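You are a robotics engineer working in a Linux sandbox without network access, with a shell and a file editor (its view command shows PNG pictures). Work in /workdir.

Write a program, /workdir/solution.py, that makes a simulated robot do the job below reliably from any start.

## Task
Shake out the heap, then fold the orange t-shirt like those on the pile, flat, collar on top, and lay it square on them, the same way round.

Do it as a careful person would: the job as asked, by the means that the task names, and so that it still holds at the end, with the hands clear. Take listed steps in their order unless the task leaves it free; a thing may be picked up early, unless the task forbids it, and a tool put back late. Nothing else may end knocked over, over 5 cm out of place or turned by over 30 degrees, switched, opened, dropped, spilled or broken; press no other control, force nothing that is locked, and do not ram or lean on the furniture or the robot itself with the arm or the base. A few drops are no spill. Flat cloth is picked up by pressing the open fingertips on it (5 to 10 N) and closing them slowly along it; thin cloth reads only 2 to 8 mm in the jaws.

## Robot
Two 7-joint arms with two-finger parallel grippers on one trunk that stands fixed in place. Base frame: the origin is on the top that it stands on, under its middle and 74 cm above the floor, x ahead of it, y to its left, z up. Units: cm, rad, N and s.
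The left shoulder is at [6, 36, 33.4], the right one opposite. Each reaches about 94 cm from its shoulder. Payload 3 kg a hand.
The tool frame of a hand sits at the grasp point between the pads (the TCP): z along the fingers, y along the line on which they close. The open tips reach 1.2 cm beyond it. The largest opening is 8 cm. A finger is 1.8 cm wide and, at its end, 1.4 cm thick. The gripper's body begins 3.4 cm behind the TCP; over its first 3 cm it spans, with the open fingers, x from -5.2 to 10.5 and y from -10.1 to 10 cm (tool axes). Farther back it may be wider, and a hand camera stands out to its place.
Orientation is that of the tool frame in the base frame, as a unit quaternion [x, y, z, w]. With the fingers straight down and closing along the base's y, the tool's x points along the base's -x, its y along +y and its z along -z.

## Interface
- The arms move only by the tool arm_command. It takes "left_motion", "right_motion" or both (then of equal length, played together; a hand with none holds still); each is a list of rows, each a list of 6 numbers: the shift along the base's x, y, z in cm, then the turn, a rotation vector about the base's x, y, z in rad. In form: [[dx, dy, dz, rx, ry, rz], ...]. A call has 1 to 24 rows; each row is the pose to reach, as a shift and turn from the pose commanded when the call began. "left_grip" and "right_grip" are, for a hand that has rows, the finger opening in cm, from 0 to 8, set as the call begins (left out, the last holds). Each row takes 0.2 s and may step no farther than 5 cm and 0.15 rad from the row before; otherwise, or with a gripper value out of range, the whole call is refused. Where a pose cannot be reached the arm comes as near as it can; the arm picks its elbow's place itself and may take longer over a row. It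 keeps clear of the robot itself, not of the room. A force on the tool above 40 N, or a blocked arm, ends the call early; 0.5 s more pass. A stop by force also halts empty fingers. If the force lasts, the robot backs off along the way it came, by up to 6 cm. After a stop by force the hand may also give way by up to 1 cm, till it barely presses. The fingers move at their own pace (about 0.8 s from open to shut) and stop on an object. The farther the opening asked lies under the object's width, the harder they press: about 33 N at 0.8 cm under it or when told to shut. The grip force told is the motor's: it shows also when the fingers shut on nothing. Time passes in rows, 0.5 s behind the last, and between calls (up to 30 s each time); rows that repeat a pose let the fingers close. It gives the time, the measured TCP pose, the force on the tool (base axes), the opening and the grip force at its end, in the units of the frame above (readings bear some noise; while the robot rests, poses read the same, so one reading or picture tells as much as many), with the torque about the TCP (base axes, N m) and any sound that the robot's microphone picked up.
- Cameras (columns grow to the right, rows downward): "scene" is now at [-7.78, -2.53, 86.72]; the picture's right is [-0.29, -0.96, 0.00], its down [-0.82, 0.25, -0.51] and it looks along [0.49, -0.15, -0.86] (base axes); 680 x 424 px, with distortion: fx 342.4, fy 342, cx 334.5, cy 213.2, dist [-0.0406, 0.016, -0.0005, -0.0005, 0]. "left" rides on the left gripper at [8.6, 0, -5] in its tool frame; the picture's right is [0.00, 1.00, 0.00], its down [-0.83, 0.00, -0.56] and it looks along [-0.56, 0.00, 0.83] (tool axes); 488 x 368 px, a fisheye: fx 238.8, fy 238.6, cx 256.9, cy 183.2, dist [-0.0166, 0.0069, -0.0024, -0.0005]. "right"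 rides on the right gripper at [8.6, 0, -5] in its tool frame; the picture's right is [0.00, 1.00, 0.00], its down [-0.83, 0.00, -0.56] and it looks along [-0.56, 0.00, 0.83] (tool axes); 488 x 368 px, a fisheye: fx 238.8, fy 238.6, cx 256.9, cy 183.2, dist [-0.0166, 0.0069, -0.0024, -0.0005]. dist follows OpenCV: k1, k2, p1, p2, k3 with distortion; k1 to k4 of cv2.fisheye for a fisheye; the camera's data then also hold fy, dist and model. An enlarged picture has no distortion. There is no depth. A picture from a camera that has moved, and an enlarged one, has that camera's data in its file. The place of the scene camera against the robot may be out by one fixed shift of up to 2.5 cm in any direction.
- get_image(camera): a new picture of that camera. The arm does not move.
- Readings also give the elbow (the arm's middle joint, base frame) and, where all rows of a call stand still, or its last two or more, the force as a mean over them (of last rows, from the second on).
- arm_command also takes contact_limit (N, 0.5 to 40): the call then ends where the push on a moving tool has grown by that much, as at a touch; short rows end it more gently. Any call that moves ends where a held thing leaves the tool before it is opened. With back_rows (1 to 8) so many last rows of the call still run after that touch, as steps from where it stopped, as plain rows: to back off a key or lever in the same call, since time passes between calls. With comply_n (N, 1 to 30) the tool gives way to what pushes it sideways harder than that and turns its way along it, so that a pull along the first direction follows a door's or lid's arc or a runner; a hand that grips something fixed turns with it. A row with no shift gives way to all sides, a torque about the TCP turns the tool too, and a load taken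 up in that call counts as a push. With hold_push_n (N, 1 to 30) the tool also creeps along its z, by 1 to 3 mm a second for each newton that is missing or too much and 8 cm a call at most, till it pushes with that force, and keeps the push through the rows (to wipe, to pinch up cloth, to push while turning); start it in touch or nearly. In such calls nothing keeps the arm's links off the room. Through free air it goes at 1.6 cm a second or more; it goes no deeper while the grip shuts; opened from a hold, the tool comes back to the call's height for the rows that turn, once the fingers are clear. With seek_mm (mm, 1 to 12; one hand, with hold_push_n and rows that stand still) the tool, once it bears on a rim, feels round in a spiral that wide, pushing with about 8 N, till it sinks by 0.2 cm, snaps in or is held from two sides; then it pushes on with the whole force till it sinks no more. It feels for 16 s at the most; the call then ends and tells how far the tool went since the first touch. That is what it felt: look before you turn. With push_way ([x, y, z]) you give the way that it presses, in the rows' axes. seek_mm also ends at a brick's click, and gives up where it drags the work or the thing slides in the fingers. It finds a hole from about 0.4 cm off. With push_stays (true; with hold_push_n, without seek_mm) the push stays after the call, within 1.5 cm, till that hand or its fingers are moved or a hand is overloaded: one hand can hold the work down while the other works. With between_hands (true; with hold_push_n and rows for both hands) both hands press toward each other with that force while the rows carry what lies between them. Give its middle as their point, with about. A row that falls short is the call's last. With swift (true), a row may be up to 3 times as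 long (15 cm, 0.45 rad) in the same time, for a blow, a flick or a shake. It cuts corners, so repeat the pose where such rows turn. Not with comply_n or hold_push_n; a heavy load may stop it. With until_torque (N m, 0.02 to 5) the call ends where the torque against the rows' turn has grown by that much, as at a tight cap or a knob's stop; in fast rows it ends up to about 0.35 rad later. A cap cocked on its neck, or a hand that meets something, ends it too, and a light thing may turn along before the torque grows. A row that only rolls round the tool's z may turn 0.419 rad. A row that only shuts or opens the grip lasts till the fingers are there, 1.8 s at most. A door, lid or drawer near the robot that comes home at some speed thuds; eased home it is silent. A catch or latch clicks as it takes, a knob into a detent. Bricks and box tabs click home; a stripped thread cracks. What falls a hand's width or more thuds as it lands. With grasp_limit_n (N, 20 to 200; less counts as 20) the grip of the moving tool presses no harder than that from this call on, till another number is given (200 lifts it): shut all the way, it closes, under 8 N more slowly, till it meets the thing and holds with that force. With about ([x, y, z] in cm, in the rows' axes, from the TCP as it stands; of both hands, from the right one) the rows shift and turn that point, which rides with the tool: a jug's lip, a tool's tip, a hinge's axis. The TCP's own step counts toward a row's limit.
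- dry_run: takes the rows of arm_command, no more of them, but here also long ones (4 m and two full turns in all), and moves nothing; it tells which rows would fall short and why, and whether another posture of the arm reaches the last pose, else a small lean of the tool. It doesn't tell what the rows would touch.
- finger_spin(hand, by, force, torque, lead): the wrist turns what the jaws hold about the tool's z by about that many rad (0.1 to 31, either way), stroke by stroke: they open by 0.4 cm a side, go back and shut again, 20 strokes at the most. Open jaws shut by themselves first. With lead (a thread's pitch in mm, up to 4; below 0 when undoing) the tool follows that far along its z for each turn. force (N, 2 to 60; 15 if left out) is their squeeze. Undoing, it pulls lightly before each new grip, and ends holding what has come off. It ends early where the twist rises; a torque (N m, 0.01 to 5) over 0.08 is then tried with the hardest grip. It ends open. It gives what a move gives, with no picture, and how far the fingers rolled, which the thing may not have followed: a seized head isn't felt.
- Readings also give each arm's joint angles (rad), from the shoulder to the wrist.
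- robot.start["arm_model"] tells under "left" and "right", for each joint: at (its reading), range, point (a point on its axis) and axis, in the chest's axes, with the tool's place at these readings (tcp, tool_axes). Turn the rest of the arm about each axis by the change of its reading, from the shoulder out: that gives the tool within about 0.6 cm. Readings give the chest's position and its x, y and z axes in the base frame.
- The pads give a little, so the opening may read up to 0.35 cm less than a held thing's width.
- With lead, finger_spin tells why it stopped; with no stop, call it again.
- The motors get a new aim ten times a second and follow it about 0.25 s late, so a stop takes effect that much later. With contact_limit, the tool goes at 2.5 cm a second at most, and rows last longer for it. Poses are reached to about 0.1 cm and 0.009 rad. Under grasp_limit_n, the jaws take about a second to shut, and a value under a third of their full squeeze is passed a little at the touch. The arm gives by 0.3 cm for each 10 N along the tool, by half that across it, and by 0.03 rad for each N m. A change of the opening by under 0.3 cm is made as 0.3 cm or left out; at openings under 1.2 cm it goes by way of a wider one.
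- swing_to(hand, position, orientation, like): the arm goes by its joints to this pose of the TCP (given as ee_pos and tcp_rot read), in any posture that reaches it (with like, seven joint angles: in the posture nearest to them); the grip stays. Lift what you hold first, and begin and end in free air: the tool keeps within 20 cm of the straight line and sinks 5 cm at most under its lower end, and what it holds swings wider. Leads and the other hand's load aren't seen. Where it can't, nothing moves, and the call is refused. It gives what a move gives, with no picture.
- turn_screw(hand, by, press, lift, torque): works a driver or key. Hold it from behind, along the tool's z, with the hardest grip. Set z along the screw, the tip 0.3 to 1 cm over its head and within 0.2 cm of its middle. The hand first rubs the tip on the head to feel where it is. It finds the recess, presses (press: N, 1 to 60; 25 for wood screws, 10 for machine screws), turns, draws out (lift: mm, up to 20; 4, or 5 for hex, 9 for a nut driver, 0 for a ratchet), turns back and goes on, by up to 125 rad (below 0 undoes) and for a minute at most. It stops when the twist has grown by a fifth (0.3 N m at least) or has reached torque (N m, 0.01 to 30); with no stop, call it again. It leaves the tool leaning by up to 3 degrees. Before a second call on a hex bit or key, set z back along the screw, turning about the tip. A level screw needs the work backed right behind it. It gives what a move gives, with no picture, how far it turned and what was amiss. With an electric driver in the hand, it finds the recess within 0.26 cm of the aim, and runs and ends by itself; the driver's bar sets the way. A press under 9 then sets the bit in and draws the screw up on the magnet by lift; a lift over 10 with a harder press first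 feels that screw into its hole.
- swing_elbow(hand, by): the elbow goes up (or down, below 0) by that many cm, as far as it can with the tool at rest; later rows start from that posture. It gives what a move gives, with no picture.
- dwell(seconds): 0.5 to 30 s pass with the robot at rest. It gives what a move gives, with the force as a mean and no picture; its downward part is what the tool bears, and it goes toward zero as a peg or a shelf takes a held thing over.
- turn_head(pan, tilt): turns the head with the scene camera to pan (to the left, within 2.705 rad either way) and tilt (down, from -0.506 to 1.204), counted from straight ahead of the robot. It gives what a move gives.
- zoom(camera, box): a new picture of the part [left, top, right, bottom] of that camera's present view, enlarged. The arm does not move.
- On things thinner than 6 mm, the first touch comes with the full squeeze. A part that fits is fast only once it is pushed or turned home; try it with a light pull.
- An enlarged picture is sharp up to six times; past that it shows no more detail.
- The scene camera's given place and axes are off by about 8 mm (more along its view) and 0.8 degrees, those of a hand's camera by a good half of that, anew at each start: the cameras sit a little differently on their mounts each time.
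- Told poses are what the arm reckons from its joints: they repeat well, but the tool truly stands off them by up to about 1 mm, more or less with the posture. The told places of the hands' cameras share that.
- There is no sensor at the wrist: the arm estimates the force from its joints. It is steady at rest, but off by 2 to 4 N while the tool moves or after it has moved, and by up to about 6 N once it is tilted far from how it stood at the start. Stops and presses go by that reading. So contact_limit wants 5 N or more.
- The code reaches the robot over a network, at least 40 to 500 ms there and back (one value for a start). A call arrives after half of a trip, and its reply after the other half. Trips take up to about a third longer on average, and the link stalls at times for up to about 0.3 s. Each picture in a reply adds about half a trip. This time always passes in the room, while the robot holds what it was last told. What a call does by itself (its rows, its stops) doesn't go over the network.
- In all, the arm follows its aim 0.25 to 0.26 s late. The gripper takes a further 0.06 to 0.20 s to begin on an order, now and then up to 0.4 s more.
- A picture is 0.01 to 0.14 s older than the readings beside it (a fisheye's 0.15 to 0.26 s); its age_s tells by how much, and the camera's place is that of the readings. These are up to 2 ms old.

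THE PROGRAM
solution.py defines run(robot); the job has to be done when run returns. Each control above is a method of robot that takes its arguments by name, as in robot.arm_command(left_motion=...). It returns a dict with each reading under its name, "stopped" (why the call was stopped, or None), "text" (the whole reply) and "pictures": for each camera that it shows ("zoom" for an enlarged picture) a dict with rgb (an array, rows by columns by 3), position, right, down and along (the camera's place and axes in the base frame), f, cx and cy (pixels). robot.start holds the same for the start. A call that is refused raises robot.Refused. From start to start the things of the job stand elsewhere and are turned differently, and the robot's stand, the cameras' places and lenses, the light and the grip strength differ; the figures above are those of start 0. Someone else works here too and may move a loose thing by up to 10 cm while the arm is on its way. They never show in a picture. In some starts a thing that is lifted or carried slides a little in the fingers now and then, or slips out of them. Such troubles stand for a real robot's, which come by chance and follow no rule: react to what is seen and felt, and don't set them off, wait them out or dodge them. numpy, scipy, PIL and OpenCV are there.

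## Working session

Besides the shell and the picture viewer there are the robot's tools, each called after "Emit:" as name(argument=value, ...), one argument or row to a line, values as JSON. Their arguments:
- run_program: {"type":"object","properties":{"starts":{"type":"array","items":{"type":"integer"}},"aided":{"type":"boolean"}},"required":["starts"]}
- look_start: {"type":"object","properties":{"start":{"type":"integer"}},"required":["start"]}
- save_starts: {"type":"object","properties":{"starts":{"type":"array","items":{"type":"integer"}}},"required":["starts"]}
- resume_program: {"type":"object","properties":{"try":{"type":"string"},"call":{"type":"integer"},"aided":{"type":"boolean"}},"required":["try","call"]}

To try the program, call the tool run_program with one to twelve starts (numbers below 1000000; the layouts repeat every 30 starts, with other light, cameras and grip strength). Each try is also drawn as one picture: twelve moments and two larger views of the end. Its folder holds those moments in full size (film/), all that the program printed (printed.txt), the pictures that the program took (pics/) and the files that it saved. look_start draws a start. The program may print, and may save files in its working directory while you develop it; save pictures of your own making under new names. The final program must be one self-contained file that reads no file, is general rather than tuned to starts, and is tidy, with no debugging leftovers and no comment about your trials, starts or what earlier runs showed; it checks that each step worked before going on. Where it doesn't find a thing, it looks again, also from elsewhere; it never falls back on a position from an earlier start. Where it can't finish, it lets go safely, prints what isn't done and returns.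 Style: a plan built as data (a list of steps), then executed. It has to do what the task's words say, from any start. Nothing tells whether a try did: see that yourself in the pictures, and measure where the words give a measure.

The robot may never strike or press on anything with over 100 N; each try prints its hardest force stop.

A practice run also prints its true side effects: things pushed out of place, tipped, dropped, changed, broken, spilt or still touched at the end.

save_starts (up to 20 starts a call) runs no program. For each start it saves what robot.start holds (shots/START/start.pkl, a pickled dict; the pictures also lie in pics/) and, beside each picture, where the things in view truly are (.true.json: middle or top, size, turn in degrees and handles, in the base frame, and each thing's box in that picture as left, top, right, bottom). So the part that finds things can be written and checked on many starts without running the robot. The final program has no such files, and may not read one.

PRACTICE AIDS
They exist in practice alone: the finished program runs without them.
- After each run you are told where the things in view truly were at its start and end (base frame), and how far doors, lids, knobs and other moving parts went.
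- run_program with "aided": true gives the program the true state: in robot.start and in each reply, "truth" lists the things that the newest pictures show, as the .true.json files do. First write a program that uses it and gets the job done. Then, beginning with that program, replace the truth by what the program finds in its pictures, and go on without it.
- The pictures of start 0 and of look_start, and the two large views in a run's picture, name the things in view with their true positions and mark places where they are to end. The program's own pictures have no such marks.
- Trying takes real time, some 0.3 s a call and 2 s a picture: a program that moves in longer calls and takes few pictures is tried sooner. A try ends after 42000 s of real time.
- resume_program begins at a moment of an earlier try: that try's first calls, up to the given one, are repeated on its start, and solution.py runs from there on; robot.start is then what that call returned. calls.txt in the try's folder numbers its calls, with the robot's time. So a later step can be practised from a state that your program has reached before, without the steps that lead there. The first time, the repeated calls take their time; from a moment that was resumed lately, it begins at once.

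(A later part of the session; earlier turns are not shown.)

View /tmp/a.png

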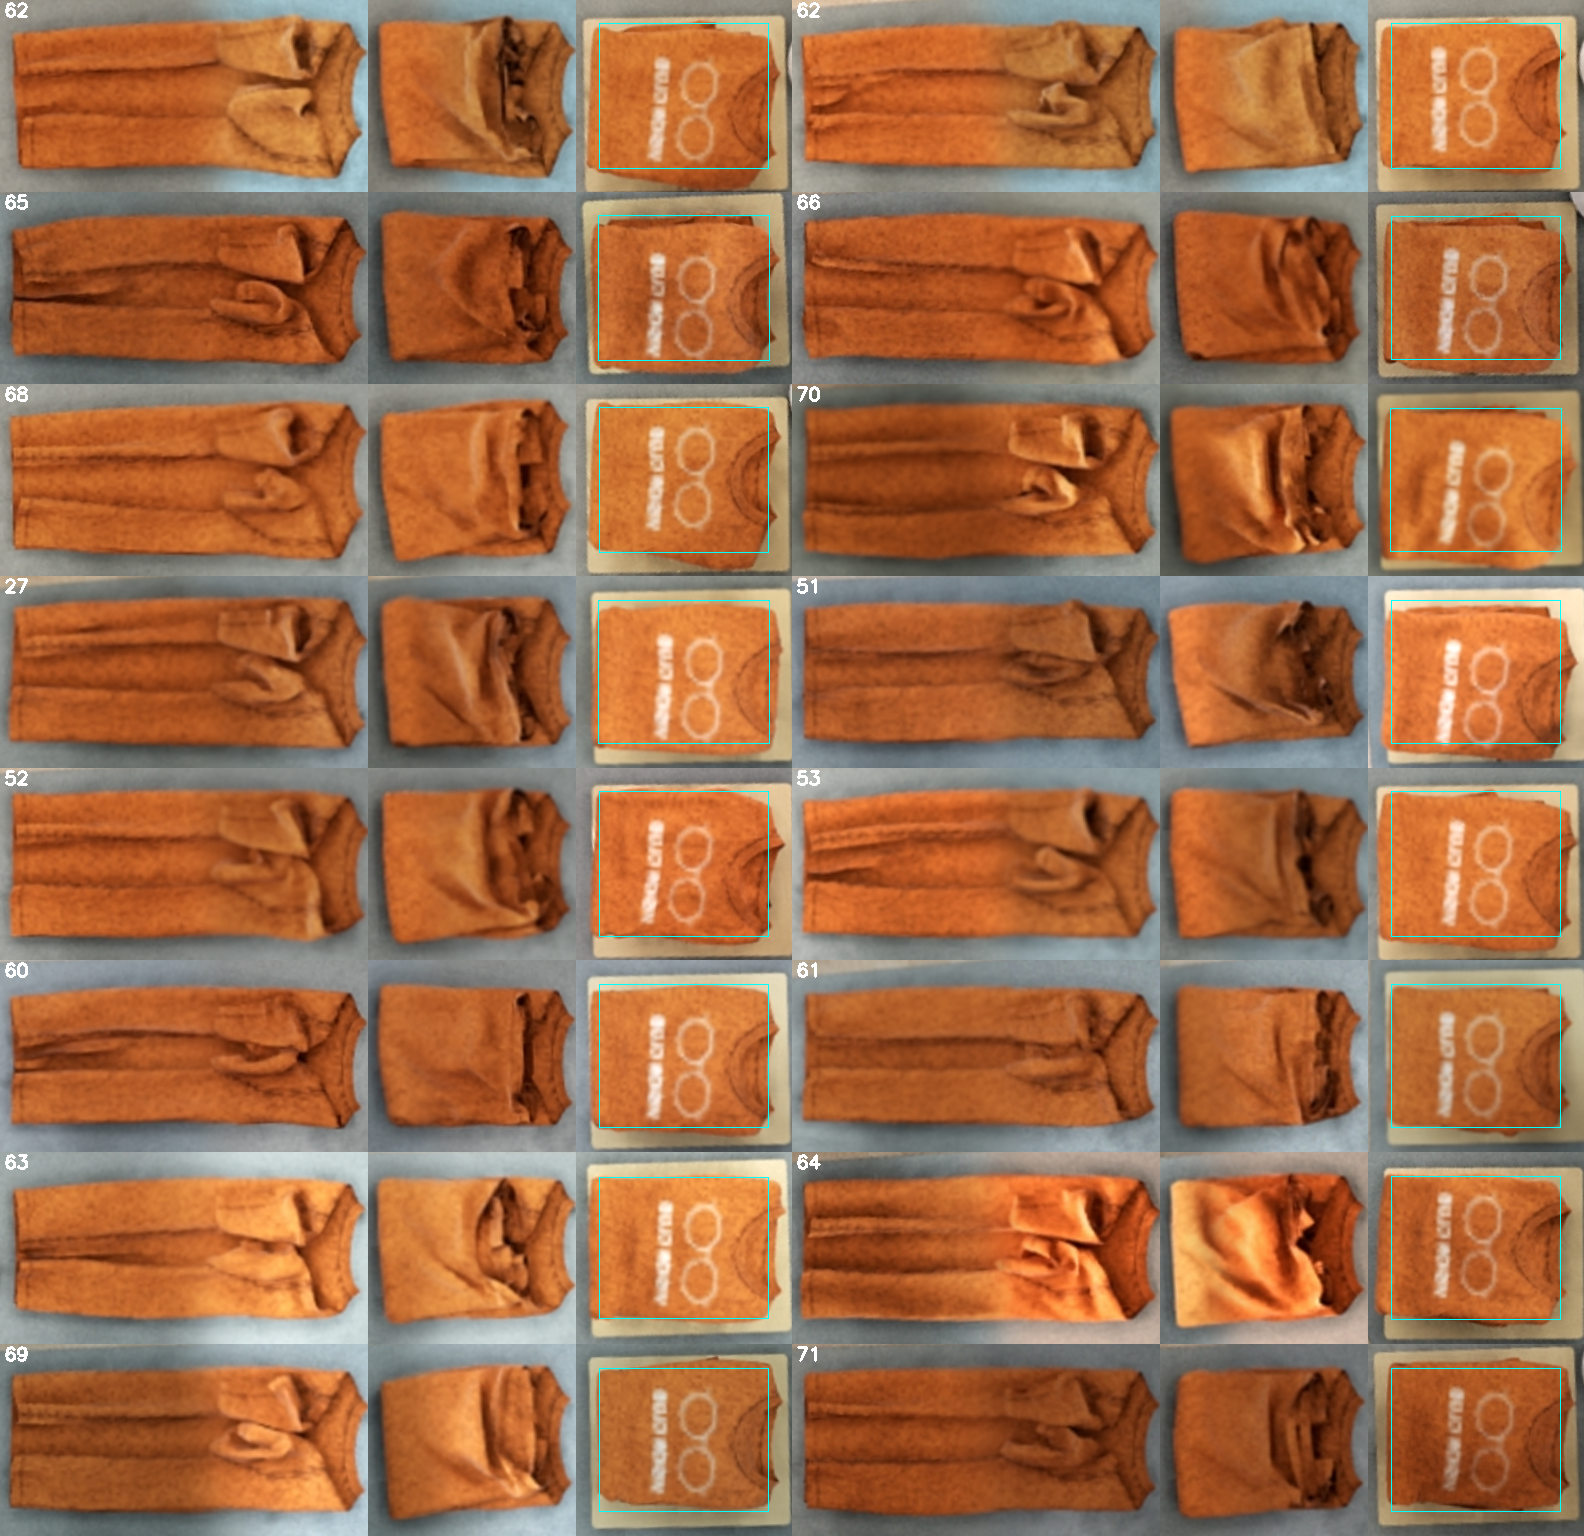

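```bash
cd /workdir; ls; wc -l solution.py w/job.py w/base.py; cmp solution.py w/final_b8.py && echo same
```

```text
pics
runs
shots
solution.py
start0
w
  1398 solution.py
   900 w/job.py
   544 w/base.py
  2842 total
same
```

```bash
cd /workdir; sed -n 1,520p solution.py
```

```text
"""Shakes out a crumpled t-shirt, folds it like those on the pile and lays it square on them.

The shirt is taken up and laid down until it hangs by one side, front toward the robot. It is then
drawn onto the table face down, both sides are folded in, the hem is laid over to the collar, and
the packet is turned over onto the pile. Lengths are in cm and angles in degrees, unless noted.
"""
import copy
import itertools
import time
from collections import namedtuple

import cv2
import numpy as np
from scipy.spatial.transform import Rotation as Rot

HANDS = ("left", "right")
OTHER = {"left": "right", "right": "left"}
SHOULDER = {"left": np.array([6.0, 36.0, 33.4]), "right": np.array([6.0, -36.0, 33.4])}
INWARD = {"left": -90.0, "right": 90.0}
UPPER, FORE = 32.7, 39.3
CAMERA_PLACE = np.array([8.6, 0.0, -5.0])
CAMERA_AXES = np.array([(0.0, -0.83, -0.56), (1.0, 0.0, 0.0)])
DOWN = Rot.from_quat([0, 1, 0, 0])
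RES = 4.0
X_TOP, Y_TOP, MAP_SHAPE = 70.0, 62.0, (288, 480)
GRID = np.stack(np.meshgrid(X_TOP - np.arange(MAP_SHAPE[0]) / RES,
                            Y_TOP - np.arange(MAP_SHAPE[1]) / RES, indexing="ij"), -1)


class Trouble(Exception):
    """A step went otherwise than planned."""


# ---------------------------------------------------------------- geometry

def norm(v):
    return np.linalg.norm(v, axis=-1)


def unit(v):
    v = np.asarray(v, float)
    return v / (norm(v) + 1e-9)


def cross(a, b):
    a, b = np.asarray(a), np.asarray(b)
    return a[..., 0] * b[..., 1] - a[..., 1] * b[..., 0]


def heading(v):
    return float(np.degrees(np.arctan2(v[1], v[0])))


def direction(deg):
    return np.array([np.cos(np.radians(deg)), np.sin(np.radians(deg))])


def wrap(deg, period=360.0):
    return (deg + period / 2) % period - period / 2


def pose(xy, z, yaw, lean=(0.0, 0.0)):
    """TCP place, the way the hand's camera looks, and the way the fingers lean (degrees)."""
    return np.array([xy[0], xy[1], z, yaw, lean[0], lean[1]], float)


def attitude(p):
    lean = Rot.from_rotvec(np.radians([p[5], -p[4], 0.0]))
    return lean * Rot.from_euler("z", p[3], degrees=True) * DOWN


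def posture(hand, p, margin=0.0):
    """The joint angles that reach a pose with the elbow straight up, or None, and the elbow's x.
    The margin (cm) keeps the elbow from being quite folded or stretched."""
    out = p[:2] - SHOULDER[hand][:2]
    tilt = np.radians(np.dot(p[4:], unit(out)))
    s, c = np.sin(tilt), np.cos(tilt)
    wrist = np.array([norm(out) - 20.7 * s - 8.8 * c, p[2] + 20.7 * c - 8.8 * s - SHOULDER[hand][2]])
    span = norm(wrist)
    if wrist[0] < 12 or not 21.8 + margin <= span <= 69.5 - margin / 2:
        return None, 0.0
    rise = np.arctan2(wrist[1], wrist[0]) + np.arccos((UPPER ** 2 + span ** 2 - FORE ** 2) / (2 * UPPER * span))
    shoulder = 1.316 - rise
    elbow = 3.608 - np.arccos((UPPER ** 2 + FORE ** 2 - span ** 2) / (2 * UPPER * FORE))
    base, roll = np.radians([heading(out), heading(out) - p[3]]) * np.sign(INWARD[hand])
    joints = [base, shoulder, 0.0, elbow, 0.0, np.pi - tilt - shoulder - elbow, roll]
    return [float(q) for q in joints], SHOULDER[hand][0] + UPPER * np.cos(rise) * unit(out)[0]


def comfortable(hand, xy, z, lean=(0.0, 0.0)):
    """Whether the arm reaches this with ease, its elbow up and clear of the wall behind it."""
    joints, elbow_x = posture(hand, pose(xy, z, 0.0, lean), 2.5)
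    return joints is not None and elbow_x >= -12.5


def reaching(hand, xy, z, yaw, lean=(0.0, 0.0)):
    """The pose, with the least further lean that makes it comfortable."""
    out = np.asarray(xy, float) - SHOULDER[hand][:2]
    way = unit(out) * (1 if norm(out) > 45 else -1)
    for more in range(0, 50, 2):
        leant = np.asarray(lean, float) + more * way
        if comfortable(hand, xy, z, leant) or np.dot(leant, way) > 40:
            break
    return pose(xy, z, yaw, leant)


def looking_from(hand, eye, yaw):
    """The pose that puts the hand's camera at this point."""
    p = reaching(hand, eye[:2] + CAMERA_PLACE[0] * direction(yaw), eye[2] + CAMERA_PLACE[2], yaw)
    p[:3] = eye - attitude(p).apply(CAMERA_PLACE)
    return p


# ---------------------------------------------------------------- pictures

def project(cam, pts):
    d = np.asarray(pts, float) - cam["position"]
    x, y, z = d @ cam["right"], d @ cam["down"], d @ cam["along"]
    k = cam.get("dist")
    if cam.get("model") == "fisheye":
        r = np.hypot(x, y) + 1e-9
        t = np.minimum(np.arctan2(r, z), 1.5)
        g = t * (1 + k[0] * t ** 2 + k[1] * t ** 4 + k[2] * t ** 6 + k[3] * t ** 8) / r
        a, b = g * x, g * y
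    else:
        a, b = x / np.maximum(z, 1e-3), y / np.maximum(z, 1e-3)
        if k is not None:
            r2 = np.minimum(a * a + b * b, 4.0)
            g = 1 + k[0] * r2 + k[1] * r2 ** 2 + k[4] * r2 ** 3
            a, b = (a * g + 2 * k[2] * a * b + k[3] * (r2 + 2 * a * a),
                    b * g + k[2] * (r2 + 2 * b * b) + 2 * k[3] * a * b)
    return np.stack([cam["cx"] + cam["f"] * a, cam["cy"] + cam.get("fy", cam["f"]) * b], -1)


def sample(cam, pts):
    """The colours at a grid of points, and which of them the camera sees past the fingers."""
    uv = project(cam, pts).astype(np.float32)
    rgb = cv2.remap(cam["rgb"], uv[..., 0], uv[..., 1], cv2.INTER_LINEAR)
    h, w = cam["rgb"].shape[:2]
    seen = (uv[..., 0] > 1) & (uv[..., 0] < w - 2) & (uv[..., 1] > 1) & (uv[..., 1] < h - 2)
    if cam.get("model") == "fisheye":
        seen &= (uv[..., 1] < 0.67 * h) & (norm(uv - (cam["cx"], cam["cy"])) < 0.97 * cam["f"])
    return rgb, seen


def top_view(cam, z=0.4):
    return sample(cam, np.dstack([GRID, np.full(MAP_SHAPE, z)]))


def to_pixels(xy):
    xy = np.asarray(xy, float)
    return np.stack([(Y_TOP - xy[..., 1]) * RES, (X_TOP - xy[..., 0]) * RES], -1)


def to_table(px):
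    px = np.asarray(px, float)
    return np.stack([X_TOP - px[..., 1] / RES, Y_TOP - px[..., 0] / RES], -1)


def read(chart, xy):
    px = np.rint(to_pixels(xy)).astype(int)
    return chart[np.clip(px[..., 1], 0, MAP_SHAPE[0] - 1), np.clip(px[..., 0], 0, MAP_SHAPE[1] - 1)]


def paint(polygon):
    return cv2.fillPoly(np.zeros(MAP_SHAPE, np.uint8), [np.rint(to_pixels(polygon)).astype(np.int32)], 1) > 0


def warmth(rgb):
    f = cv2.GaussianBlur(rgb.astype(np.float32), (0, 0), 0.7) + 4
    return (f[..., 0] - f[..., 2]) / f[..., 0], (f[..., 0] - f[..., 1]) / f[..., 0]


def orange(rgb, glare=0.36):
    """Where the picture shows the cloth; a paler hue counts where its red is overexposed."""
    over_blue, over_green = warmth(rgb)
    return (over_blue > 0.42) & (over_green > 0.2) | (rgb[..., 0] > 240) & (over_blue > glare) & (over_green > 0.07)


def disc(cm):
    n = 2 * int(round(cm * RES)) + 1
    return cv2.getStructuringElement(cv2.MORPH_ELLIPSE, (n, n))


def grow(mask, cm):
    op = cv2.dilate if cm > 0 else cv2.erode
    return op(mask.astype(np.uint8), disc(abs(cm))) > 0


def borders(mask):
    return cv2.findContours(mask.astype(np.uint8), cv2.RETR_EXTERNAL, cv2.CHAIN_APPROX_NONE)[0]


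def largest(mask):
    """The largest patch, with its holes filled."""
    out = np.zeros(mask.shape, np.uint8)
    if mask.any():
        cv2.drawContours(out, [max(borders(mask), key=cv2.contourArea)], -1, 1, -1)
    return out > 0


def main_patch(mask):
    """The largest patch, without specks and cracks."""
    return largest(grow(grow(grow(grow(mask, -0.25), 0.25), 0.5), -0.5))


def outline(mask):
    return to_table(max(borders(mask), key=cv2.contourArea)[:, 0]) if mask.any() else np.zeros((0, 2))


def white_print(rgb, cloth):
    """The pale, bright marks well inside the cloth."""
    inner = grow(cloth, -1.0)
    if not inner.any():
        return inner
    over_blue = warmth(rgb)[0]
    level = np.median(rgb[..., 0][inner])
    glare = (rgb[..., 0] > 240) & (over_blue > 0.33)
    return inner & (over_blue < 0.68 * np.median(over_blue[inner])) & (rgb[..., 0] > 0.8 * level) & ~glare


def table_edges(cam):
    """x of the table's far edge and y of its right edge."""
    rgb, seen = top_view(cam, 0.0)
    warm = np.where(seen & ~grow(orange(rgb) & (GRID[..., 1] > -38), 1), warmth(rgb)[0], np.nan)
    xs, ys = GRID[:, 0, 0], GRID[0, :, 1]

    def step(rows, at, lo, hi):
        profile = np.array([np.median(v[np.isfinite(v)]) if np.isfinite(v).any() else np.nan for v in rows])
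        jump = np.nan_to_num(np.abs(profile[4:] - profile[:-4])) * ((at[2:-2] > lo) & (at[2:-2] < hi))
        near = np.abs(np.arange(len(jump)) - jump.argmax()) <= 3
        return float(np.average(at[2:-2][near], weights=jump[near] + 1e-9))

    far = step(warm[:, (ys > -38) & (ys < 5)], xs, 46, 66)
    side = step(warm[(xs > 22) & (xs < far - 2)].T, ys, -54, -36)
    return far, side


def remounted(cam, error):
    """A hand's picture, its camera shifted along the tool's x and y and turned about them by the error."""
    axes = np.array([cam["right"], cam["down"], cam["along"]])
    shift, turn = error.reshape(2, 2) @ CAMERA_AXES @ axes
    right, down, along = Rot.from_rotvec(np.radians(turn)).apply(axes)
    return {**cam, "position": cam["position"] + shift, "right": right, "down": down, "along": along}


def mounting_error(pairs, region):
    """The error of a camera's mounting under which pairs of pictures, each from one spot, agree best.
    Also gives the largest difference in colour that is left."""
    shared = [region & grow(top_view(a, 1.0)[1] & top_view(b, 1.0)[1], -3.5) for a, b in pairs]

    def mismatch(error):
        def chart(cam):
            return cv2.GaussianBlur(warmth(top_view(remounted(cam, error), 1.0)[0])[0], (0, 0), 0.7 * RES)

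        return np.concatenate([(chart(a) - chart(b))[both] for (a, b), both in zip(pairs, shared)])

    error = np.zeros(4)
    for _ in range(5):
        now = mismatch(error)
        slope = np.stack([(mismatch(error + step) - now) / 0.1 for step in 0.1 * np.eye(4)], -1)
        error -= np.linalg.solve(slope.T @ slope + 0.05 * np.eye(4), slope.T @ now + 0.05 * error)
    return error, np.abs(mismatch(error)).max(initial=0)


class View:
    """The cloth within a region, seen from above; each spot is taken from the nearest cameras.
    With `vivid`, only what is about as deep in colour as the cloth counts, which leaves out wood."""

    def __init__(self, cams, region, z=0.4, vivid=False):
        total, weights = np.zeros(MAP_SHAPE + (3,)), np.zeros(MAP_SHAPE)
        for cam in cams:
            rgb, seen = top_view(cam, z)
            weight = seen * np.exp(-norm(GRID - np.asarray(cam["position"])[:2]) / 2.5)
            total += rgb * weight[..., None]
            weights += weight
        self.rgb = (total / np.maximum(weights, 1e-30)[..., None]).astype(np.uint8)
        self.known = region & (weights > 0)
        self.mask = main_patch(orange(self.rgb) & self.known)
        if vivid and self.mask.any():
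            depth = warmth(self.rgb)[1]
            self.mask = main_patch(self.mask & (depth > 0.58 * np.percentile(depth[self.mask], 75)))
        self.points = GRID[self.mask]
        self.area = len(self.points) / RES ** 2
        self.outline = outline(self.mask)
        self.free = read(grow(self.known, -0.75), self.outline)
        self.centre = self.points.mean(0) if self.area else np.zeros(2)
        self.marks = GRID[white_print(self.rgb, self.mask)]

    def around(self, point, radius=3.5):
        """How much of a disc about the point is cloth, and the way out of that cloth."""
        inside = self.points[norm(self.points - point) < radius]
        return len(inside) / (np.pi * (radius * RES) ** 2), unit(point - inside.mean(0))

    def differs(self, other, point, radius=7.0):
        """The share of the cloth about the point that only one of the two views shows."""
        both = self.known & other.known & (norm(GRID - point) < radius)
        return ((self.mask ^ other.mask) & both).sum() / max(((self.mask | other.mask) & both).sum(), 1)

    def corners(self):
        """The outline's tips, as (point, way out, sharpness from 0 to 1)."""
        kernel = disc(3.5).astype(np.float32)
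        maybe = self.mask | (~self.known & grow(self.mask, 2.0))
        share = read(cv2.filter2D(maybe.astype(np.float32), -1, kernel / kernel.sum()), self.outline)
        found = []
        for i in np.argsort(share):
            point = self.outline[i]
            if share[i] < 0.45 and all(norm(point - other[0]) > 5 for other in found):
                found.append((point, self.around(point)[1], float(np.clip((0.5 - share[i]) / 0.25, 0, 1))))
        return found

    def notch(self, a, b):
        """How deep the outline dips behind the line between two of its points."""
        i, j = sorted(int(norm(self.outline - p).argmin()) for p in (a, b))
        stretch = min(self.outline[i:j + 1], np.vstack([self.outline[j:], self.outline[:i + 1]]), key=len)
        way = unit(b - a)
        return (cross(way, stretch - a) * np.sign(cross(way, self.centre - a))).max()

    def extreme(self, point, out, slack, radius=4.0):
        """The outline's outermost point near the given one; slack is the cost of going sideways."""
        d = self.outline - point
        score = np.where(norm(d) < radius, d @ out - slack * np.abs(cross(d, out)), -np.inf)
        return self.outline[score.argmax()] if np.isfinite(score).any() else None


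# ---------------------------------------------------------------- the shirt's outline

# u runs across the shirt from its middle, v from the hem to the collar.
HALF = np.array([(15.3, 0), (15.4, 24), (19.4, 23.6), (24.8, 32), (15, 38.3), (5.7, 42.6), (3, 41.6)])
PATTERN = np.vstack([HALF, HALF[::-1] * (-1, 1)])
HEM, SLEEVE, SHOULDER_SEAM = HALF[0], HALF[3], HALF[4]
AREA = cv2.contourArea(PATTERN.astype(np.float32))
LENGTH = HALF[:, 1].max()
PIVOT = np.array([0.0, 21.0])


def misfit_chart():
    """The cost of an outline point by its place on the pattern: low on the border, high outside."""
    inside = paint(PATTERN - PIVOT + GRID.mean((0, 1))).astype(np.uint8)
    d = (cv2.distanceTransform(1 - inside, cv2.DIST_L2, 5) - cv2.distanceTransform(inside, cv2.DIST_L2, 5)) / RES
    return np.minimum(np.abs(d) / 2.0, 1) + np.clip((d - 2.0) / 2.5, 0, 2)


MISFIT = misfit_chart()


class Shape:
    """The flat shirt at a place on the table; angle is the way from its hem to its collar."""

    def __init__(self, middle, angle):
        self.middle, self.angle = np.asarray(middle, float), angle
        self.axes = np.array([direction(angle - 90), direction(angle)])

    def place(self, uv):
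        return self.middle + (np.asarray(uv, float) - PIVOT) @ self.axes

    def own(self, xy):
        return (np.asarray(xy, float) - self.middle) @ self.axes.T + PIVOT

    def covered(self, view, polygon):
        part = paint(self.place(polygon)) & view.known
        return (part & view.mask).sum() / max(part.sum(), 1)

    def matched(self, view):
        """The length of the outline that runs along the pattern's border."""
        cost = read(MISFIT, self.own(view.outline[view.free]) - PIVOT + GRID.mean((0, 1)))
        return (cost < 0.65).sum() * 1.1 / RES


def fit_shape(view, guess=None):
    points, origin = view.outline[view.free][::4], GRID.mean((0, 1))

    def search(middle, angles, reach, step):
        steps = np.arange(-reach, reach + 1e-6, step)
        shifts = np.stack(np.meshgrid(steps, steps), -1).reshape(-1, 2)
        for angle in angles:
            axes = Shape(middle, angle).axes
            cost = read(MISFIT, (points - middle) @ axes.T - shifts[:, None] + origin).mean(1)
            yield cost.min(), Shape(middle + shifts[cost.argmin()] @ axes, angle)

    if guess is None:
        rough = search(view.centre, range(0, 360, 5), 12, 1.2)
    else:
        rough = search(guess.middle, guess.angle + np.arange(-16, 17, 4), 7, 1.0)
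    rough = sorted(rough, key=lambda found: found[0])[:5]
    fine = [found for _, s in rough for found in search(s.middle, s.angle + np.arange(-3, 4), 1.2, 0.3)]
    return min(fine, key=lambda found: found[0])[1]


# ---------------------------------------------------------------- the arms

class Rig:
    """Moves the hands through poses, in as few calls as the rows allow."""

    def __init__(self, robot):
        self.robot = robot
        self.state = robot.start
        self.mounting = {}
        self.at = {h: pose(self.tcp(h), 0, INWARD[h] / 2) for h in HANDS}
        for h in HANDS:
            self.settle(h)

    def tcp(self, hand):
        return np.array(self.state[hand + "_ee_pos"], float)

    def width(self, hand):
        return self.state[hand + "_width"]

    def settle(self, hand):
        """Takes the measured pose as the one that the hand is at."""
        turn = Rot.from_quat(self.state[hand + "_tcp_rot"])
        fingers = turn.apply([0, 0, 1])
        lean = unit(fingers[:2]) * np.degrees(np.arccos(np.clip(-fingers[2], -1, 1)))
        upright = attitude(pose((0, 0), 0, 0, lean)) * DOWN.inv()
        yaw = heading((upright.inv() * turn).apply([-1, 0, 0]))
        last = self.at[hand][3]
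        self.at[hand] = pose(self.tcp(hand), self.tcp(hand)[2], last + wrap(yaw - last), lean)

    def picture(self, camera):
        time.sleep(0.25)
        cam = self.robot.get_image(camera=camera)["pictures"][camera]
        return remounted(cam, self.mounting[camera]) if camera in self.mounting else cam

    def closeup(self, scene, pts):
        """An enlarged picture, by the scene camera, of the space about these points."""
        uv = project(scene, pts).reshape(-1, 2)
        size = np.array(scene["rgb"].shape[1::-1])
        box = np.r_[np.clip(uv.min(0), 0, size - 40), np.clip(uv.max(0), 40, size)]
        return self.robot.zoom(camera="scene", box=[int(v) for v in box])["pictures"]["zoom"]

    def command(self, **args):
        try:
            self.state = self.robot.arm_command(**args)
        except self.robot.Refused as refusal:
            return str(refusal)
        return self.state["stopped"]

    def rows(self, legs, hands, step, turn):
        """Cuts legs of {hand: pose} into rows of at most `step` cm and `turn` rad."""
        now, rows = {h: self.at[h] for h in hands}, []
        for leg in legs:
            goal = {h: leg.get(h, now[h]) for h in hands}
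            n = max(max(norm(goal[h][:3] - now[h][:3]) / step,
                        np.radians(norm(goal[h][3:] - now[h][3:])) / turn) for h in hands)
            n = max(1, int(np.ceil(n - 1e-6)))
            rows += [{h: now[h] + (goal[h] - now[h]) * (i + 1) / n for h in hands} for i in range(n)]
            now = goal
        return rows

    def motion(self, hand, rows):
        back = Rot.from_quat(self.state[hand + "_tcp_rot"]).inv()
        return np.array([np.r_[r[hand][:3] - self.tcp(hand), (attitude(r[hand]) * back).as_rotvec()] for r in rows])

    def feasible(self, *legs, step=4.8):
        """Whether the arms, by the robot's own reckoning, can run through these legs."""
        hands = [h for h in HANDS if any(h in leg for leg in legs)]
        while len(rows := self.rows(legs, hands, step, step / 25)) > 24:
            step *= 1.15
        text = self.robot.dry_run(**{h + "_motion": self.motion(h, rows).tolist() for h in hands})["text"]
        return "fall short" not in text

    def first_feasible(self, ways, otherwise, step=4.8):
        return next((legs for legs in ways if self.feasible(*legs, step=step)), otherwise)

    def move(self, *legs, step=4.8, rest=0, grip=None, **options):
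        """Runs through legs of {hand: pose}; gives the reason if it is stopped or falls short."""
        hands = [h for h in HANDS if any(h in leg for leg in legs) or h in (grip or {})]
        scale = 3 if options.get("swift") else 1
        rows = self.rows(legs, hands, step, 0.13 * scale)
        rows += rows[-1:] * rest
        args = {h + "_grip": float(w) for h, w in (grip or {}).items()}
        detours = 0
        while rows:
            motion = {h: self.motion(h, rows[:24]) for h in hands}
            wide = np.any([norm(m[:, 3:]) > 2.2 for m in motion.values()], axis=0)
            n = max(wide.argmax(), 1) if wide.any() else len(wide)
            args.update({h + "_motion": self.legal(m[:n], scale).tolist() for h, m in motion.items()})
            stopped, args = self.command(**args, **options), {}
            off = [max(norm(self.tcp(h) - row[h][:3]) for h in hands) for row in rows[:n]]
            if not stopped and off[-1] < 1.5:
                self.at.update({h: rows[n - 1][h].copy() for h in hands})
                rows = rows[n:]
                continue
            for h in hands:
                self.settle(h)
            rows, detours = rows[int(np.argmin(off)) + 1:], detours + 1
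            if stopped or not rows or detours > 2:
                return stopped or "a hand fell short of its pose"
            rows = self.rows(rows[min(2, len(rows) - 1):], hands, step + 0.01, 0.131 * scale)
        return None

    @staticmethod
    def legal(motion, scale):
        last = np.zeros(6)
        for row in motion:
            for part, limit in ((slice(0, 3), 4.98 * scale), (slice(3, 6), 0.149 * scale)):
                d = row[part] - last[part]
                row[part] = last[part] + d * min(1.0, limit / (norm(d) + 1e-9))
            last = row
        return motion

    def still(self, hands, rows=1, grip=None, **options):
        args = {h + "_motion": [[0.0] * 6] * rows for h in hands}
        if grip is not None:
            args.update({h + "_grip": float(grip) for h in hands})
        stopped = self.command(**args, **options)
        for h in hands:
            self.at[h][:3] = self.tcp(h)
        return stopped

    def swing(self, hand, goal):
        """Goes by the joints to a pose, arriving with the elbow straight up; tells whether it got there."""
        try:
            self.state = self.robot.swing_to(hand=hand, position=goal[:3].tolist(), like=posture(hand, goal)[0],
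                                             orientation=attitude(goal).as_quat().tolist())
        except self.robot.Refused:
            return False
        self.at[hand] = goal.copy()
        if norm(self.tcp(hand) - goal[:3]) > 1:
            self.settle(hand)
```

```bash
cd /workdir; sed -n 520,960p solution.py
```

```text
            self.settle(hand)
            return False
        return True

    def askew(self, hand):
        """How far the arm has turned its elbow aside, in rad."""
        return abs(self.state[hand + "_joint angles"][2])

    def straighten(self, hands, allowed=0.25):
        for hand in hands:
            if self.askew(hand) > allowed and posture(hand, self.at[hand])[0]:
                self.swing(hand, self.at[hand])

    def shifted(self, hand, by):
        p = self.at[hand].copy()
        p[:3] += by
        return p

    def at_height(self, hand, z):
        p = self.at[hand]
        return reaching(hand, p[:2], z, p[3], p[4:])


# ---------------------------------------------------------------- grips

BITE = 1.3
GAP = 14.2
YAWS = {"left": (-155, 25), "right": (-25, 155)}


class Grip:
    """A pinch that lies `depth` inside the outline's point `tip`; `out` is the way out of the cloth."""

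    def __init__(self, tip, out, depth=2.2, slack=0.3, pads=None, opening=4.0):
        self.tip, self.out, self.depth, self.slack = tip, unit(out), depth, slack
        self.pads, self.opening = pads, opening
        self.yaw, self.lean, self.tilt, self.thick = 0.0, 0.0, 0.0, 0.0
        self.above, self.wary, self.leeway = 14.0, 0.0, 0.0

    @property
    def xy(self):
        return self.tip - self.depth * self.out

    def taken_by(self, hand, yaw, lean=None):
        """This grip with a yaw and a comfortable lean, or None. Unless a lean is wished for,
        it keeps the wrist a little bent, where the arm can tell how hard it presses."""
        def cost(angle):
            wrist = posture(hand, pose(self.xy, 1.5, yaw, angle * direction(yaw)))[0][5]
            return abs(angle) + 55 * max(0.22 - wrist, 0) if lean is None else abs(angle - lean)

        leans = [a for a in range(-26, 20, 2)
                 if all(comfortable(hand, self.xy, z, a * direction(yaw)) for z in (1.5, 4))]
        if not leans:
            return None
        grip = copy.copy(self)
        grip.yaw, grip.lean = yaw, min(leans, key=cost)
        return grip

    def hover(self, hand):
        """The pose from which the hand's camera sees the grip's place."""
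        return reaching(hand, self.xy, self.above + self.thick, self.yaw, (self.lean + self.wary) * direction(self.yaw))

    def pose(self, height):
        """The hand's pose with the fingertips that high over the cloth."""
        z = 1.5 + self.thick + 0.8 * abs(np.sin(np.radians(self.lean))) + height
        return pose(self.xy, z, self.yaw, self.lean * direction(self.yaw) - self.tilt * self.out)

    def fingers(self):
        return self.xy + np.outer((1, -1), direction(self.yaw + 90)) * (self.opening / 2 + 0.7)

    def caught(self):
        """The spot of the cloth that comes to lie at the shut fingertips."""
        closing = direction(self.yaw + 90)
        return self.xy - 0.4 * self.opening * closing * np.sign(closing @ self.out)


def hovering(grips):
    return {hand: grip.hover(hand) for hand, grip in grips.items()}


def arms_apart(poses):
    """How far the two arms keep from each other in these poses, seen from above."""
    left, right = (np.vstack([np.linspace(end, p[:2] - 28 * np.sin(np.radians(p[4:])), 25)
                              for end in (SHOULDER[h][:2], p[:2])]) for h, p in poses.items())
    return norm(left[:, None] - right).min()


def line_angle(left, right):
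    return -90 + wrap(heading(right - left) + 90)


def as_pair(left, right):
    """The two grips as the hands would take them, or None if they can't."""
    angle = line_angle(left.xy, right.xy)
    if abs(angle + 90) > 105:
        return None
    pair = {}
    for hand, grip, turn in (("left", left, 0), ("right", right, 180)):
        turns = (0, 20, -20, 40, -40, 60, -60) if grip.pads is None else (wrap(grip.pads - angle, 180),)
        ways = (grip.taken_by(hand, float(np.clip(angle + turn + more, *YAWS[hand]))) for more in turns)
        pair[hand] = next(filter(None, ways), None)
    return pair if all(pair.values()) and arms_apart(hovering(pair)) > 13 else None


def wide(middle, z, angle, span):
    """Both hands `span` apart, the right one toward `angle` from the left, their cameras outward."""
    half = direction(angle) * span / 2
    return {"left": reaching("left", middle - half, z, angle),
            "right": reaching("right", middle + half, z, angle + 180)}


def tight(middle, z, angle, lean=(0.0, 0.0), apart=(11, 11), splay=0, span=GAP + 0.6):
    """Both hands close together, their wrists leaning apart, and further as far as the arms need."""
    way, aside = direction(angle), direction(angle + 90)
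    found = []
    for shared in range(-12, 13, 4):
        cost, poses = 2 * abs(shared), {}
        for hand, side, away in zip(HANDS, (-1, 1), apart):
            xy, leant = middle + side * way * span / 2, lean + (shared - away * side) * way - side * splay * aside
            fitting = [more for more in range(-48, 49, 4) if comfortable(hand, xy, z, leant + more * aside)]
            more = min(fitting, key=abs, default=0)
            cost += abs(more) if fitting else 100
            poses[hand] = pose(xy, z, angle + 90 * (side + 1), leant + more * aside)
        found.append((cost, poses))
    return min(found, key=lambda option: option[0])[1]


def parted(poses, way):
    """Poses of a close pair of hands, slid apart along this way, each toward its own side."""
    way = way * np.sign(way[1])
    slide = np.clip(-8 - (poses["left"][1] + poses["right"][1]) / 2, -12, 12)
    slides = {"left": slide + 12, "right": slide - 12}
    return {h: reaching(h, p[:2] + slides[h] * way, p[2] + 3, p[3]) for h, p in poses.items()}


def arc(rope, turn, lands, high=0.85):
    """Distance past the crease and height of a hand that has turned a flap of this length over by `turn`."""
    past = -rope * np.cos(np.radians(turn)) + (1.1 if turn == 180 else 0.8 if turn > 90 else 0)
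    return past, max(1.5 + (lands - 1.5) * min(turn / 90, 1), 1.4 + high * rope * np.sin(np.radians(turn)))


# ---------------------------------------------------------------- what is measured

HANG = np.array([44.0, -13.0])
SHORTEST_SIDE, LONGEST_SIDE = 30.5, 39.5


class Hanging:
    """The shirt between the raised hands, from a picture of the scene camera."""

    Z, Y = np.meshgrid(np.arange(44.5, -2, -1 / RES), np.arange(32, -32, -1 / RES), indexing="ij")
    SPOTS = np.dstack([np.full(Z.shape, HANG[0]), HANG[1] + Y, Z])

    def __init__(self, cam, span, left_limit):
        rgb, seen = sample(cam, self.SPOTS)
        over_blue, over_green = warmth(rgb)
        floor = max(np.median(over_blue[(side * self.Y > 28) & (self.Z > 24) & seen]) for side in (1, -1))
        sheen = (over_blue > floor + 0.12) & (over_green > 0.12)
        cloth = main_patch((orange(rgb, 0.27) | sheen) & seen & (self.Y < min(24, left_limit - HANG[1])))
        pale = cv2.morphologyEx(1 - over_blue, cv2.MORPH_TOPHAT, disc(1.5))
        marks = (pale > 0.14) & grow(cloth, -1.25) & (self.Z < 39)
        self.shows_front = marks.sum() > 18 * RES ** 2
        depths = np.where(cloth, 46 - self.Z, 0).max(0)
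        shallow = np.percentile(depths[np.abs(self.Y[0]) < span / 2 - 2], 30)
        self.by_end = span < SHORTEST_SIDE and shallow > 37.5
        self.by_side = SHORTEST_SIDE < span < LONGEST_SIDE and cloth.sum() > 30 * span * RES ** 2 and shallow < 37.5
        self.hem_leftward = 0.0
        if self.by_side:
            cuff = self.Y[cloth & (self.Z < self.Z[cloth].min() + 4)].mean()
            lower_edge = np.stack([self.Y[0], depths], -1)[depths > 20]
            armpits = [self.dip(lower_edge[side * (lower_edge[:, 0] - cuff) >= 0]) for side in (1, -1)]
            chest = self.Y[marks].mean() if self.shows_front else 0.0
            self.hem_leftward = armpits[0] - armpits[1] - 0.5 * cuff - 2.0 * chest

    @staticmethod
    def dip(edge):
        """How far a stretch of the lower edge stays behind its convex hull."""
        if len(edge) < 5:
            return 0.0
        hull = cv2.convexHull(np.float32(np.vstack([edge, edge[[0, -1]] * (1, 0)])))
        return max(cv2.pointPolygonTest(hull, (float(y), float(depth)), True) for y, depth in edge)


class Box:
    """The rectangle about a folded shirt; `way` is its axis nearest to the given way."""

    def __init__(self, view, way):
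        along = np.roll(view.outline, 12, 0) - view.outline
        angle = np.degrees(np.angle(np.exp(4j * np.arctan2(along[:, 1], along[:, 0])).sum())) / 4
        self.angle = heading(way) + wrap(angle - heading(way), 90)
        self.across, self.way = self.axes = np.array([direction(self.angle - 90), direction(self.angle)])
        low, high = np.percentile(view.points @ self.axes.T, [4, 96], axis=0)
        self.middle = (low + high) / 2 @ self.axes
        self.width, self.length = self.size = (high - low) / 0.92
        self.fill = view.area / self.size.prod()
        self.jut = self.overhang(view)

    def overhang(self, view):
        """How far the cloth in a view reaches past this rectangle, across it and along it."""
        return np.abs((view.points - self.middle) @ self.axes.T).max(0) - self.size / 2


class Pile(Box):
    """The top of the pile from two pictures; `way` runs from its collar to its fold."""

    REGION = (GRID[..., 1] > 8) & (GRID[..., 0] > 12) & (GRID[..., 0] < 56)

    def __init__(self, cams, heights):
        patch = grow(View(cams[:1], self.REGION, 4.0, vivid=True).mask, -2.5)
        if patch.sum() < 60 * RES ** 2:
            raise Trouble("the pile is not in sight")
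        spots = GRID[patch][None]

        def detail(cam, z):
            blue = sample(cam, np.dstack([spots, np.full(spots.shape[:2], z)]))[0][0, :, 2].astype(float)
            return (blue - blue.mean()) / (blue.std() + 1e-9)

        self.z = max(np.arange(*heights, 0.25), key=lambda z: (detail(cams[0], z) * detail(cams[1], z)).mean())
        self.view = view = View(cams, self.REGION, self.z - 0.5, vivid=True)
        way = np.linalg.eigh(np.cov(view.points.T))[1][:, 1]
        toward_fold = view.marks.mean(0) - view.centre if len(view.marks) else np.array([1.0, 0.0])
        super().__init__(view, way * np.sign(way @ toward_fold))

    def is_plausible(self):
        return 15 < self.width < 22 and 19 < self.length < 26 and self.fill > 0.95 and len(self.view.marks) > 0


# ---------------------------------------------------------------- the job

SURVEY = {"left": pose((35, 2), 42, -90), "right": pose((36, -30), 42, 90)}
ASIDE = {"left": pose((42, 30), 30, -90), "right": pose((42, -55), 30, 90)}
NEAR, FAR = 1, -1
HEM_SPOT, CUFF_U = np.array([12.3, 1.4]), 22.3

# Two grips to lift the shirt by. Where they hold one side: the hand at the hem, and the u of the other's spot.
Hold = namedtuple("Hold", "merit grips hem_hand sleeve_u", defaults=(None, CUFF_U))


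class Job:
    def __init__(self, robot):
        self.robot, self.rig = robot, Rig(robot)
        self.holding = set()
        self.failed = []
        self.pile = self.view = self.laid = self.held_line = self.swapped_u = None
        self.face_down, self.span = False, 0.0

    def seconds(self):
        return self.rig.state["t"] - self.robot.start["t"]

    # ---- small moves

    def go(self, *legs, **options):
        stopped = self.rig.move(*legs, **options)
        self.check_hold()
        if stopped:
            raise Trouble(stopped)

    def check_hold(self):
        lost = {h for h in self.holding if self.rig.width(h) < 0.08}
        self.holding -= lost
        if lost:
            raise Trouble("the cloth slipped from the fingers")

    def let_go(self, sweeps, opening=4.0):
        """Opens the fingers, and gives the legs that draw them off along their sweeps and up."""
        rig = self.rig
        self.holding.clear()
        rig.still(HANDS, 1, grip=opening)
        swept = {h: rig.shifted(h, np.r_[sweeps[h], 0.3]) for h in HANDS}
        return [{h: reaching(h, p[:2], p[2] + rise, p[3], p[4:]) for h, p in swept.items()} for rise in (0, 9)]

    def recover(self):
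        """Puts down over the table whatever is still held, and frees the hands."""
        rig = self.rig
        if self.holding:
            hand = sorted(self.holding)[0]
            other = OTHER[hand]
            rig.move({hand: rig.at_height(hand, 48), other: rig.at_height(other, 44)}, grip={other: 5})
            rig.move({hand: reaching(hand, (42, -24 if hand == "left" else -2), 48, INWARD[hand]), other: ASIDE[other]},
                     {hand: reaching(hand, (38, -2 if hand == "left" else -24), 6, INWARD[hand])})
            self.holding.clear()
            self.laid = self.held_line = None
        rig.still(HANDS, 1, grip=5)
        rig.move({h: rig.at_height(h, max(rig.at[h][2], 16)) for h in HANDS})
        self.view = None

    def try_to(self, action, *args):
        """Runs an action and tells whether it went as planned."""
        try:
            action(*args)
        except Trouble as trouble:
            print(f"Setback: {trouble}.")
            self.recover()
            return False
        return True

    def to_survey(self, *before):
        rig = self.rig
        if before:
            rig.move(*before)
        for _ in range(2):
            for h in HANDS:
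                if norm(rig.at[h] - SURVEY[h]) > 1:
                    rig.swing(h, SURVEY[h])
        if any(norm(rig.at[h] - SURVEY[h]) > 1 for h in HANDS):
            rig.move(SURVEY)
            rig.straighten(HANDS)

    def survey(self, *before, z=0.4):
        self.to_survey(*before)
        self.view = View([self.rig.picture(h) for h in HANDS], self.region, z)
        if self.view.area < 60:
            self.go(ASIDE)
            self.view = View([self.rig.picture("scene")], self.region, z)
            self.to_survey()
        if self.view.area < 60:
            raise Trouble("the shirt is not in sight")
        return self.view

    def on_table(self, xy, margin=2.2):
        return xy[0] < self.far - margin and xy[1] > self.side + margin

    def aim(self, hand, grip, flat):
        """Corrects a grip by a close picture, so that it lies on the table with a finger on the cloth."""
        close = View([self.rig.picture(hand)], self.region, 0.4 + grip.thick)
        tip = close.extreme(grip.tip, grip.out, grip.slack, 3.5)
        if tip is None or (flat and close.differs(self.view, grip.tip) > 0.45):
            raise Trouble("the cloth is no longer where it was")
        grip.tip = tip if grip.slack < 1 else grip.tip + grip.out * ((tip - grip.tip) @ grip.out)
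        while not (self.on_table(grip.xy) and read(grow(close.mask, grip.leeway) | ~close.known, grip.fingers()).any()):
            grip.depth += 0.25
            if grip.depth > 8:
                raise Trouble("a grip lies off the table")

    def catch(self, grips):
        """Presses the open fingers on the cloth and shuts them."""
        self.go(*({h: g.pose(height) for h, g in grips.items()} for height in (3.5, 1.1, 0.3)))
        self.rig.still(grips, min(3 + int(3 * max(g.thick for g in grips.values())), 24), hold_push_n=7)
        if self.rig.still(grips, 1, grip=0, hold_push_n=7):
            self.rig.still(grips, 1, grip=0)
        self.holding |= {h for h in grips if self.rig.width(h) > 0.1}

    def pinch(self, grips, *before, flat=True):
        """Looks closely at each grip's place and takes the cloth there, deeper in where it is missed."""
        todo = dict(grips)
        for _ in range(3):
            self.go(*before, hovering(todo), grip={h: g.opening for h, g in todo.items()})
            if not any(g.wary for g in grips.values()):
                self.rig.straighten(todo, 0.4)
            for h, g in todo.items():
                self.aim(h, g, flat)
            self.catch(todo)
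            todo, before, flat = {h: g for h, g in todo.items() if h not in self.holding}, (), False
            if not todo:
                return
            for g in todo.values():
                g.depth += 0.5
        raise Trouble("the fingers did not catch the cloth")

    # ---- finding things

    def find_table(self):
        self.to_survey()
        self.robot.turn_head(pan=-0.1, tilt=0.85)
        self.scene = self.rig.picture("scene")
        self.far, self.side = table_edges(self.rig.picture("right"))
        self.table = (GRID[..., 0] < self.far + 0.3) & (GRID[..., 0] > 10) & (GRID[..., 1] > self.side + 0.3)
        self.region = self.table & (GRID[..., 1] < 10)

    def calibrate(self):
        """Finds how each hand's camera sits on its mount, by turning it about its own place over the heap.
        Pictures that can't be made to agree are taken once more, and else left unused."""
        heap = self.survey().centre
        for hand in HANDS * 2:
            if hand in self.rig.mounting:
                continue
            spot, cams = heap + (2, 0) - 7 * direction(INWARD[hand]), []
            for z, turn in ((46, 45), (46, -45), (21, -45), (21, 45)):
                self.go({**ASIDE, hand: looking_from(hand, np.r_[spot, z], INWARD[hand] + turn)})
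                cams.append(self.rig.picture(hand))
            error, left_over = mounting_error([cams[:2], cams[2:]], grow(self.region, -2) & (norm(GRID - heap) < 20))
            if left_over < 0.22 and np.abs(error).max() < 2.5:
                self.rig.mounting[hand] = error
            else:
                heap = self.survey().centre

    def pile_pictures(self, y=25, z=40):
        cams = []
        for x in (36, 50):
            self.go({"left": pose((x, y), z, -90, (0, 20))})
            cams.append(self.rig.picture("left"))
        return cams

    def find_pile(self):
        """Measures the pile, from other places if need be, and lays out the room to work in beside it."""
        self.to_survey()
        for vantage in ((25, 40), (34, 46), (16, 46)):
            try:
                pile = Pile(self.pile_pictures(*vantage), (1.0, 12.0))
            except Trouble:
                continue
            if pile.is_plausible():
                self.pile = pile
                break
        if self.pile is None:
            raise Trouble("the pile is not in sight")
        self.crease, self.pile_side = self.pile.width / 2 + 0.15, self.pile.view.outline[:, 1].min()
        self.left_end = float(np.clip(self.pile_side - 7.5, 7, 12))
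        self.region = self.table & (GRID[..., 1] < 24) & ~grow(self.pile.view.mask, 3.0)

    # ---- shaking out

    def single_grip(self, view, hands, merit):
        """The best of the outline's tips that one of these hands can pinch, the pads along the tip."""
        tips = view.corners() + [(p, view.around(p)[1], 0.0) for p in view.outline[::12]]
        for point, out, _ in sorted(tips, key=lambda tip: -merit(*tip)):
            for hand in hands:
                yaw = INWARD[hand] + np.clip(wrap(heading(out) - INWARD[hand], 180), -75, 75)
                grip = Grip(point, out, 1.9).taken_by(hand, yaw)
                if grip and self.on_table(point, 1) and not self.has_failed([grip]):
                    return hand, grip
        raise Trouble("no tip of the cloth is in reach")

    def has_failed(self, grips):
        return any(len(spots) == len(grips) and norm(spots - [g.tip for g in grips]).max() < 4 for spots in self.failed)

    def attempt(self, grips, *before, **options):
        """Pinches, and remembers the places for as long as that has not led anywhere."""
        self.failed.append(np.array([g.tip for g in grips.values()]))
        self.pinch(grips, *before, **options)

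    def shake_out(self):
        """Shakes the shirt from one hand, trails its lowest tip on the table and takes that with the other."""
        rig, view = self.rig, self.survey()
        hand, grip = self.single_grip(view, ("right", "left"), lambda p, out, sharp: norm(p - view.centre) + 5 * sharp)
        other = OTHER[hand]
        self.attempt({hand: grip}, {**hovering({hand: grip}), other: ASIDE[other]}, flat=False)
        way = np.array([0.0, 1.0 if hand == "left" else -1.0])
        start = np.array([43.0, -29.0 if hand == "left" else 10.0])

        def along(cm, z):
```

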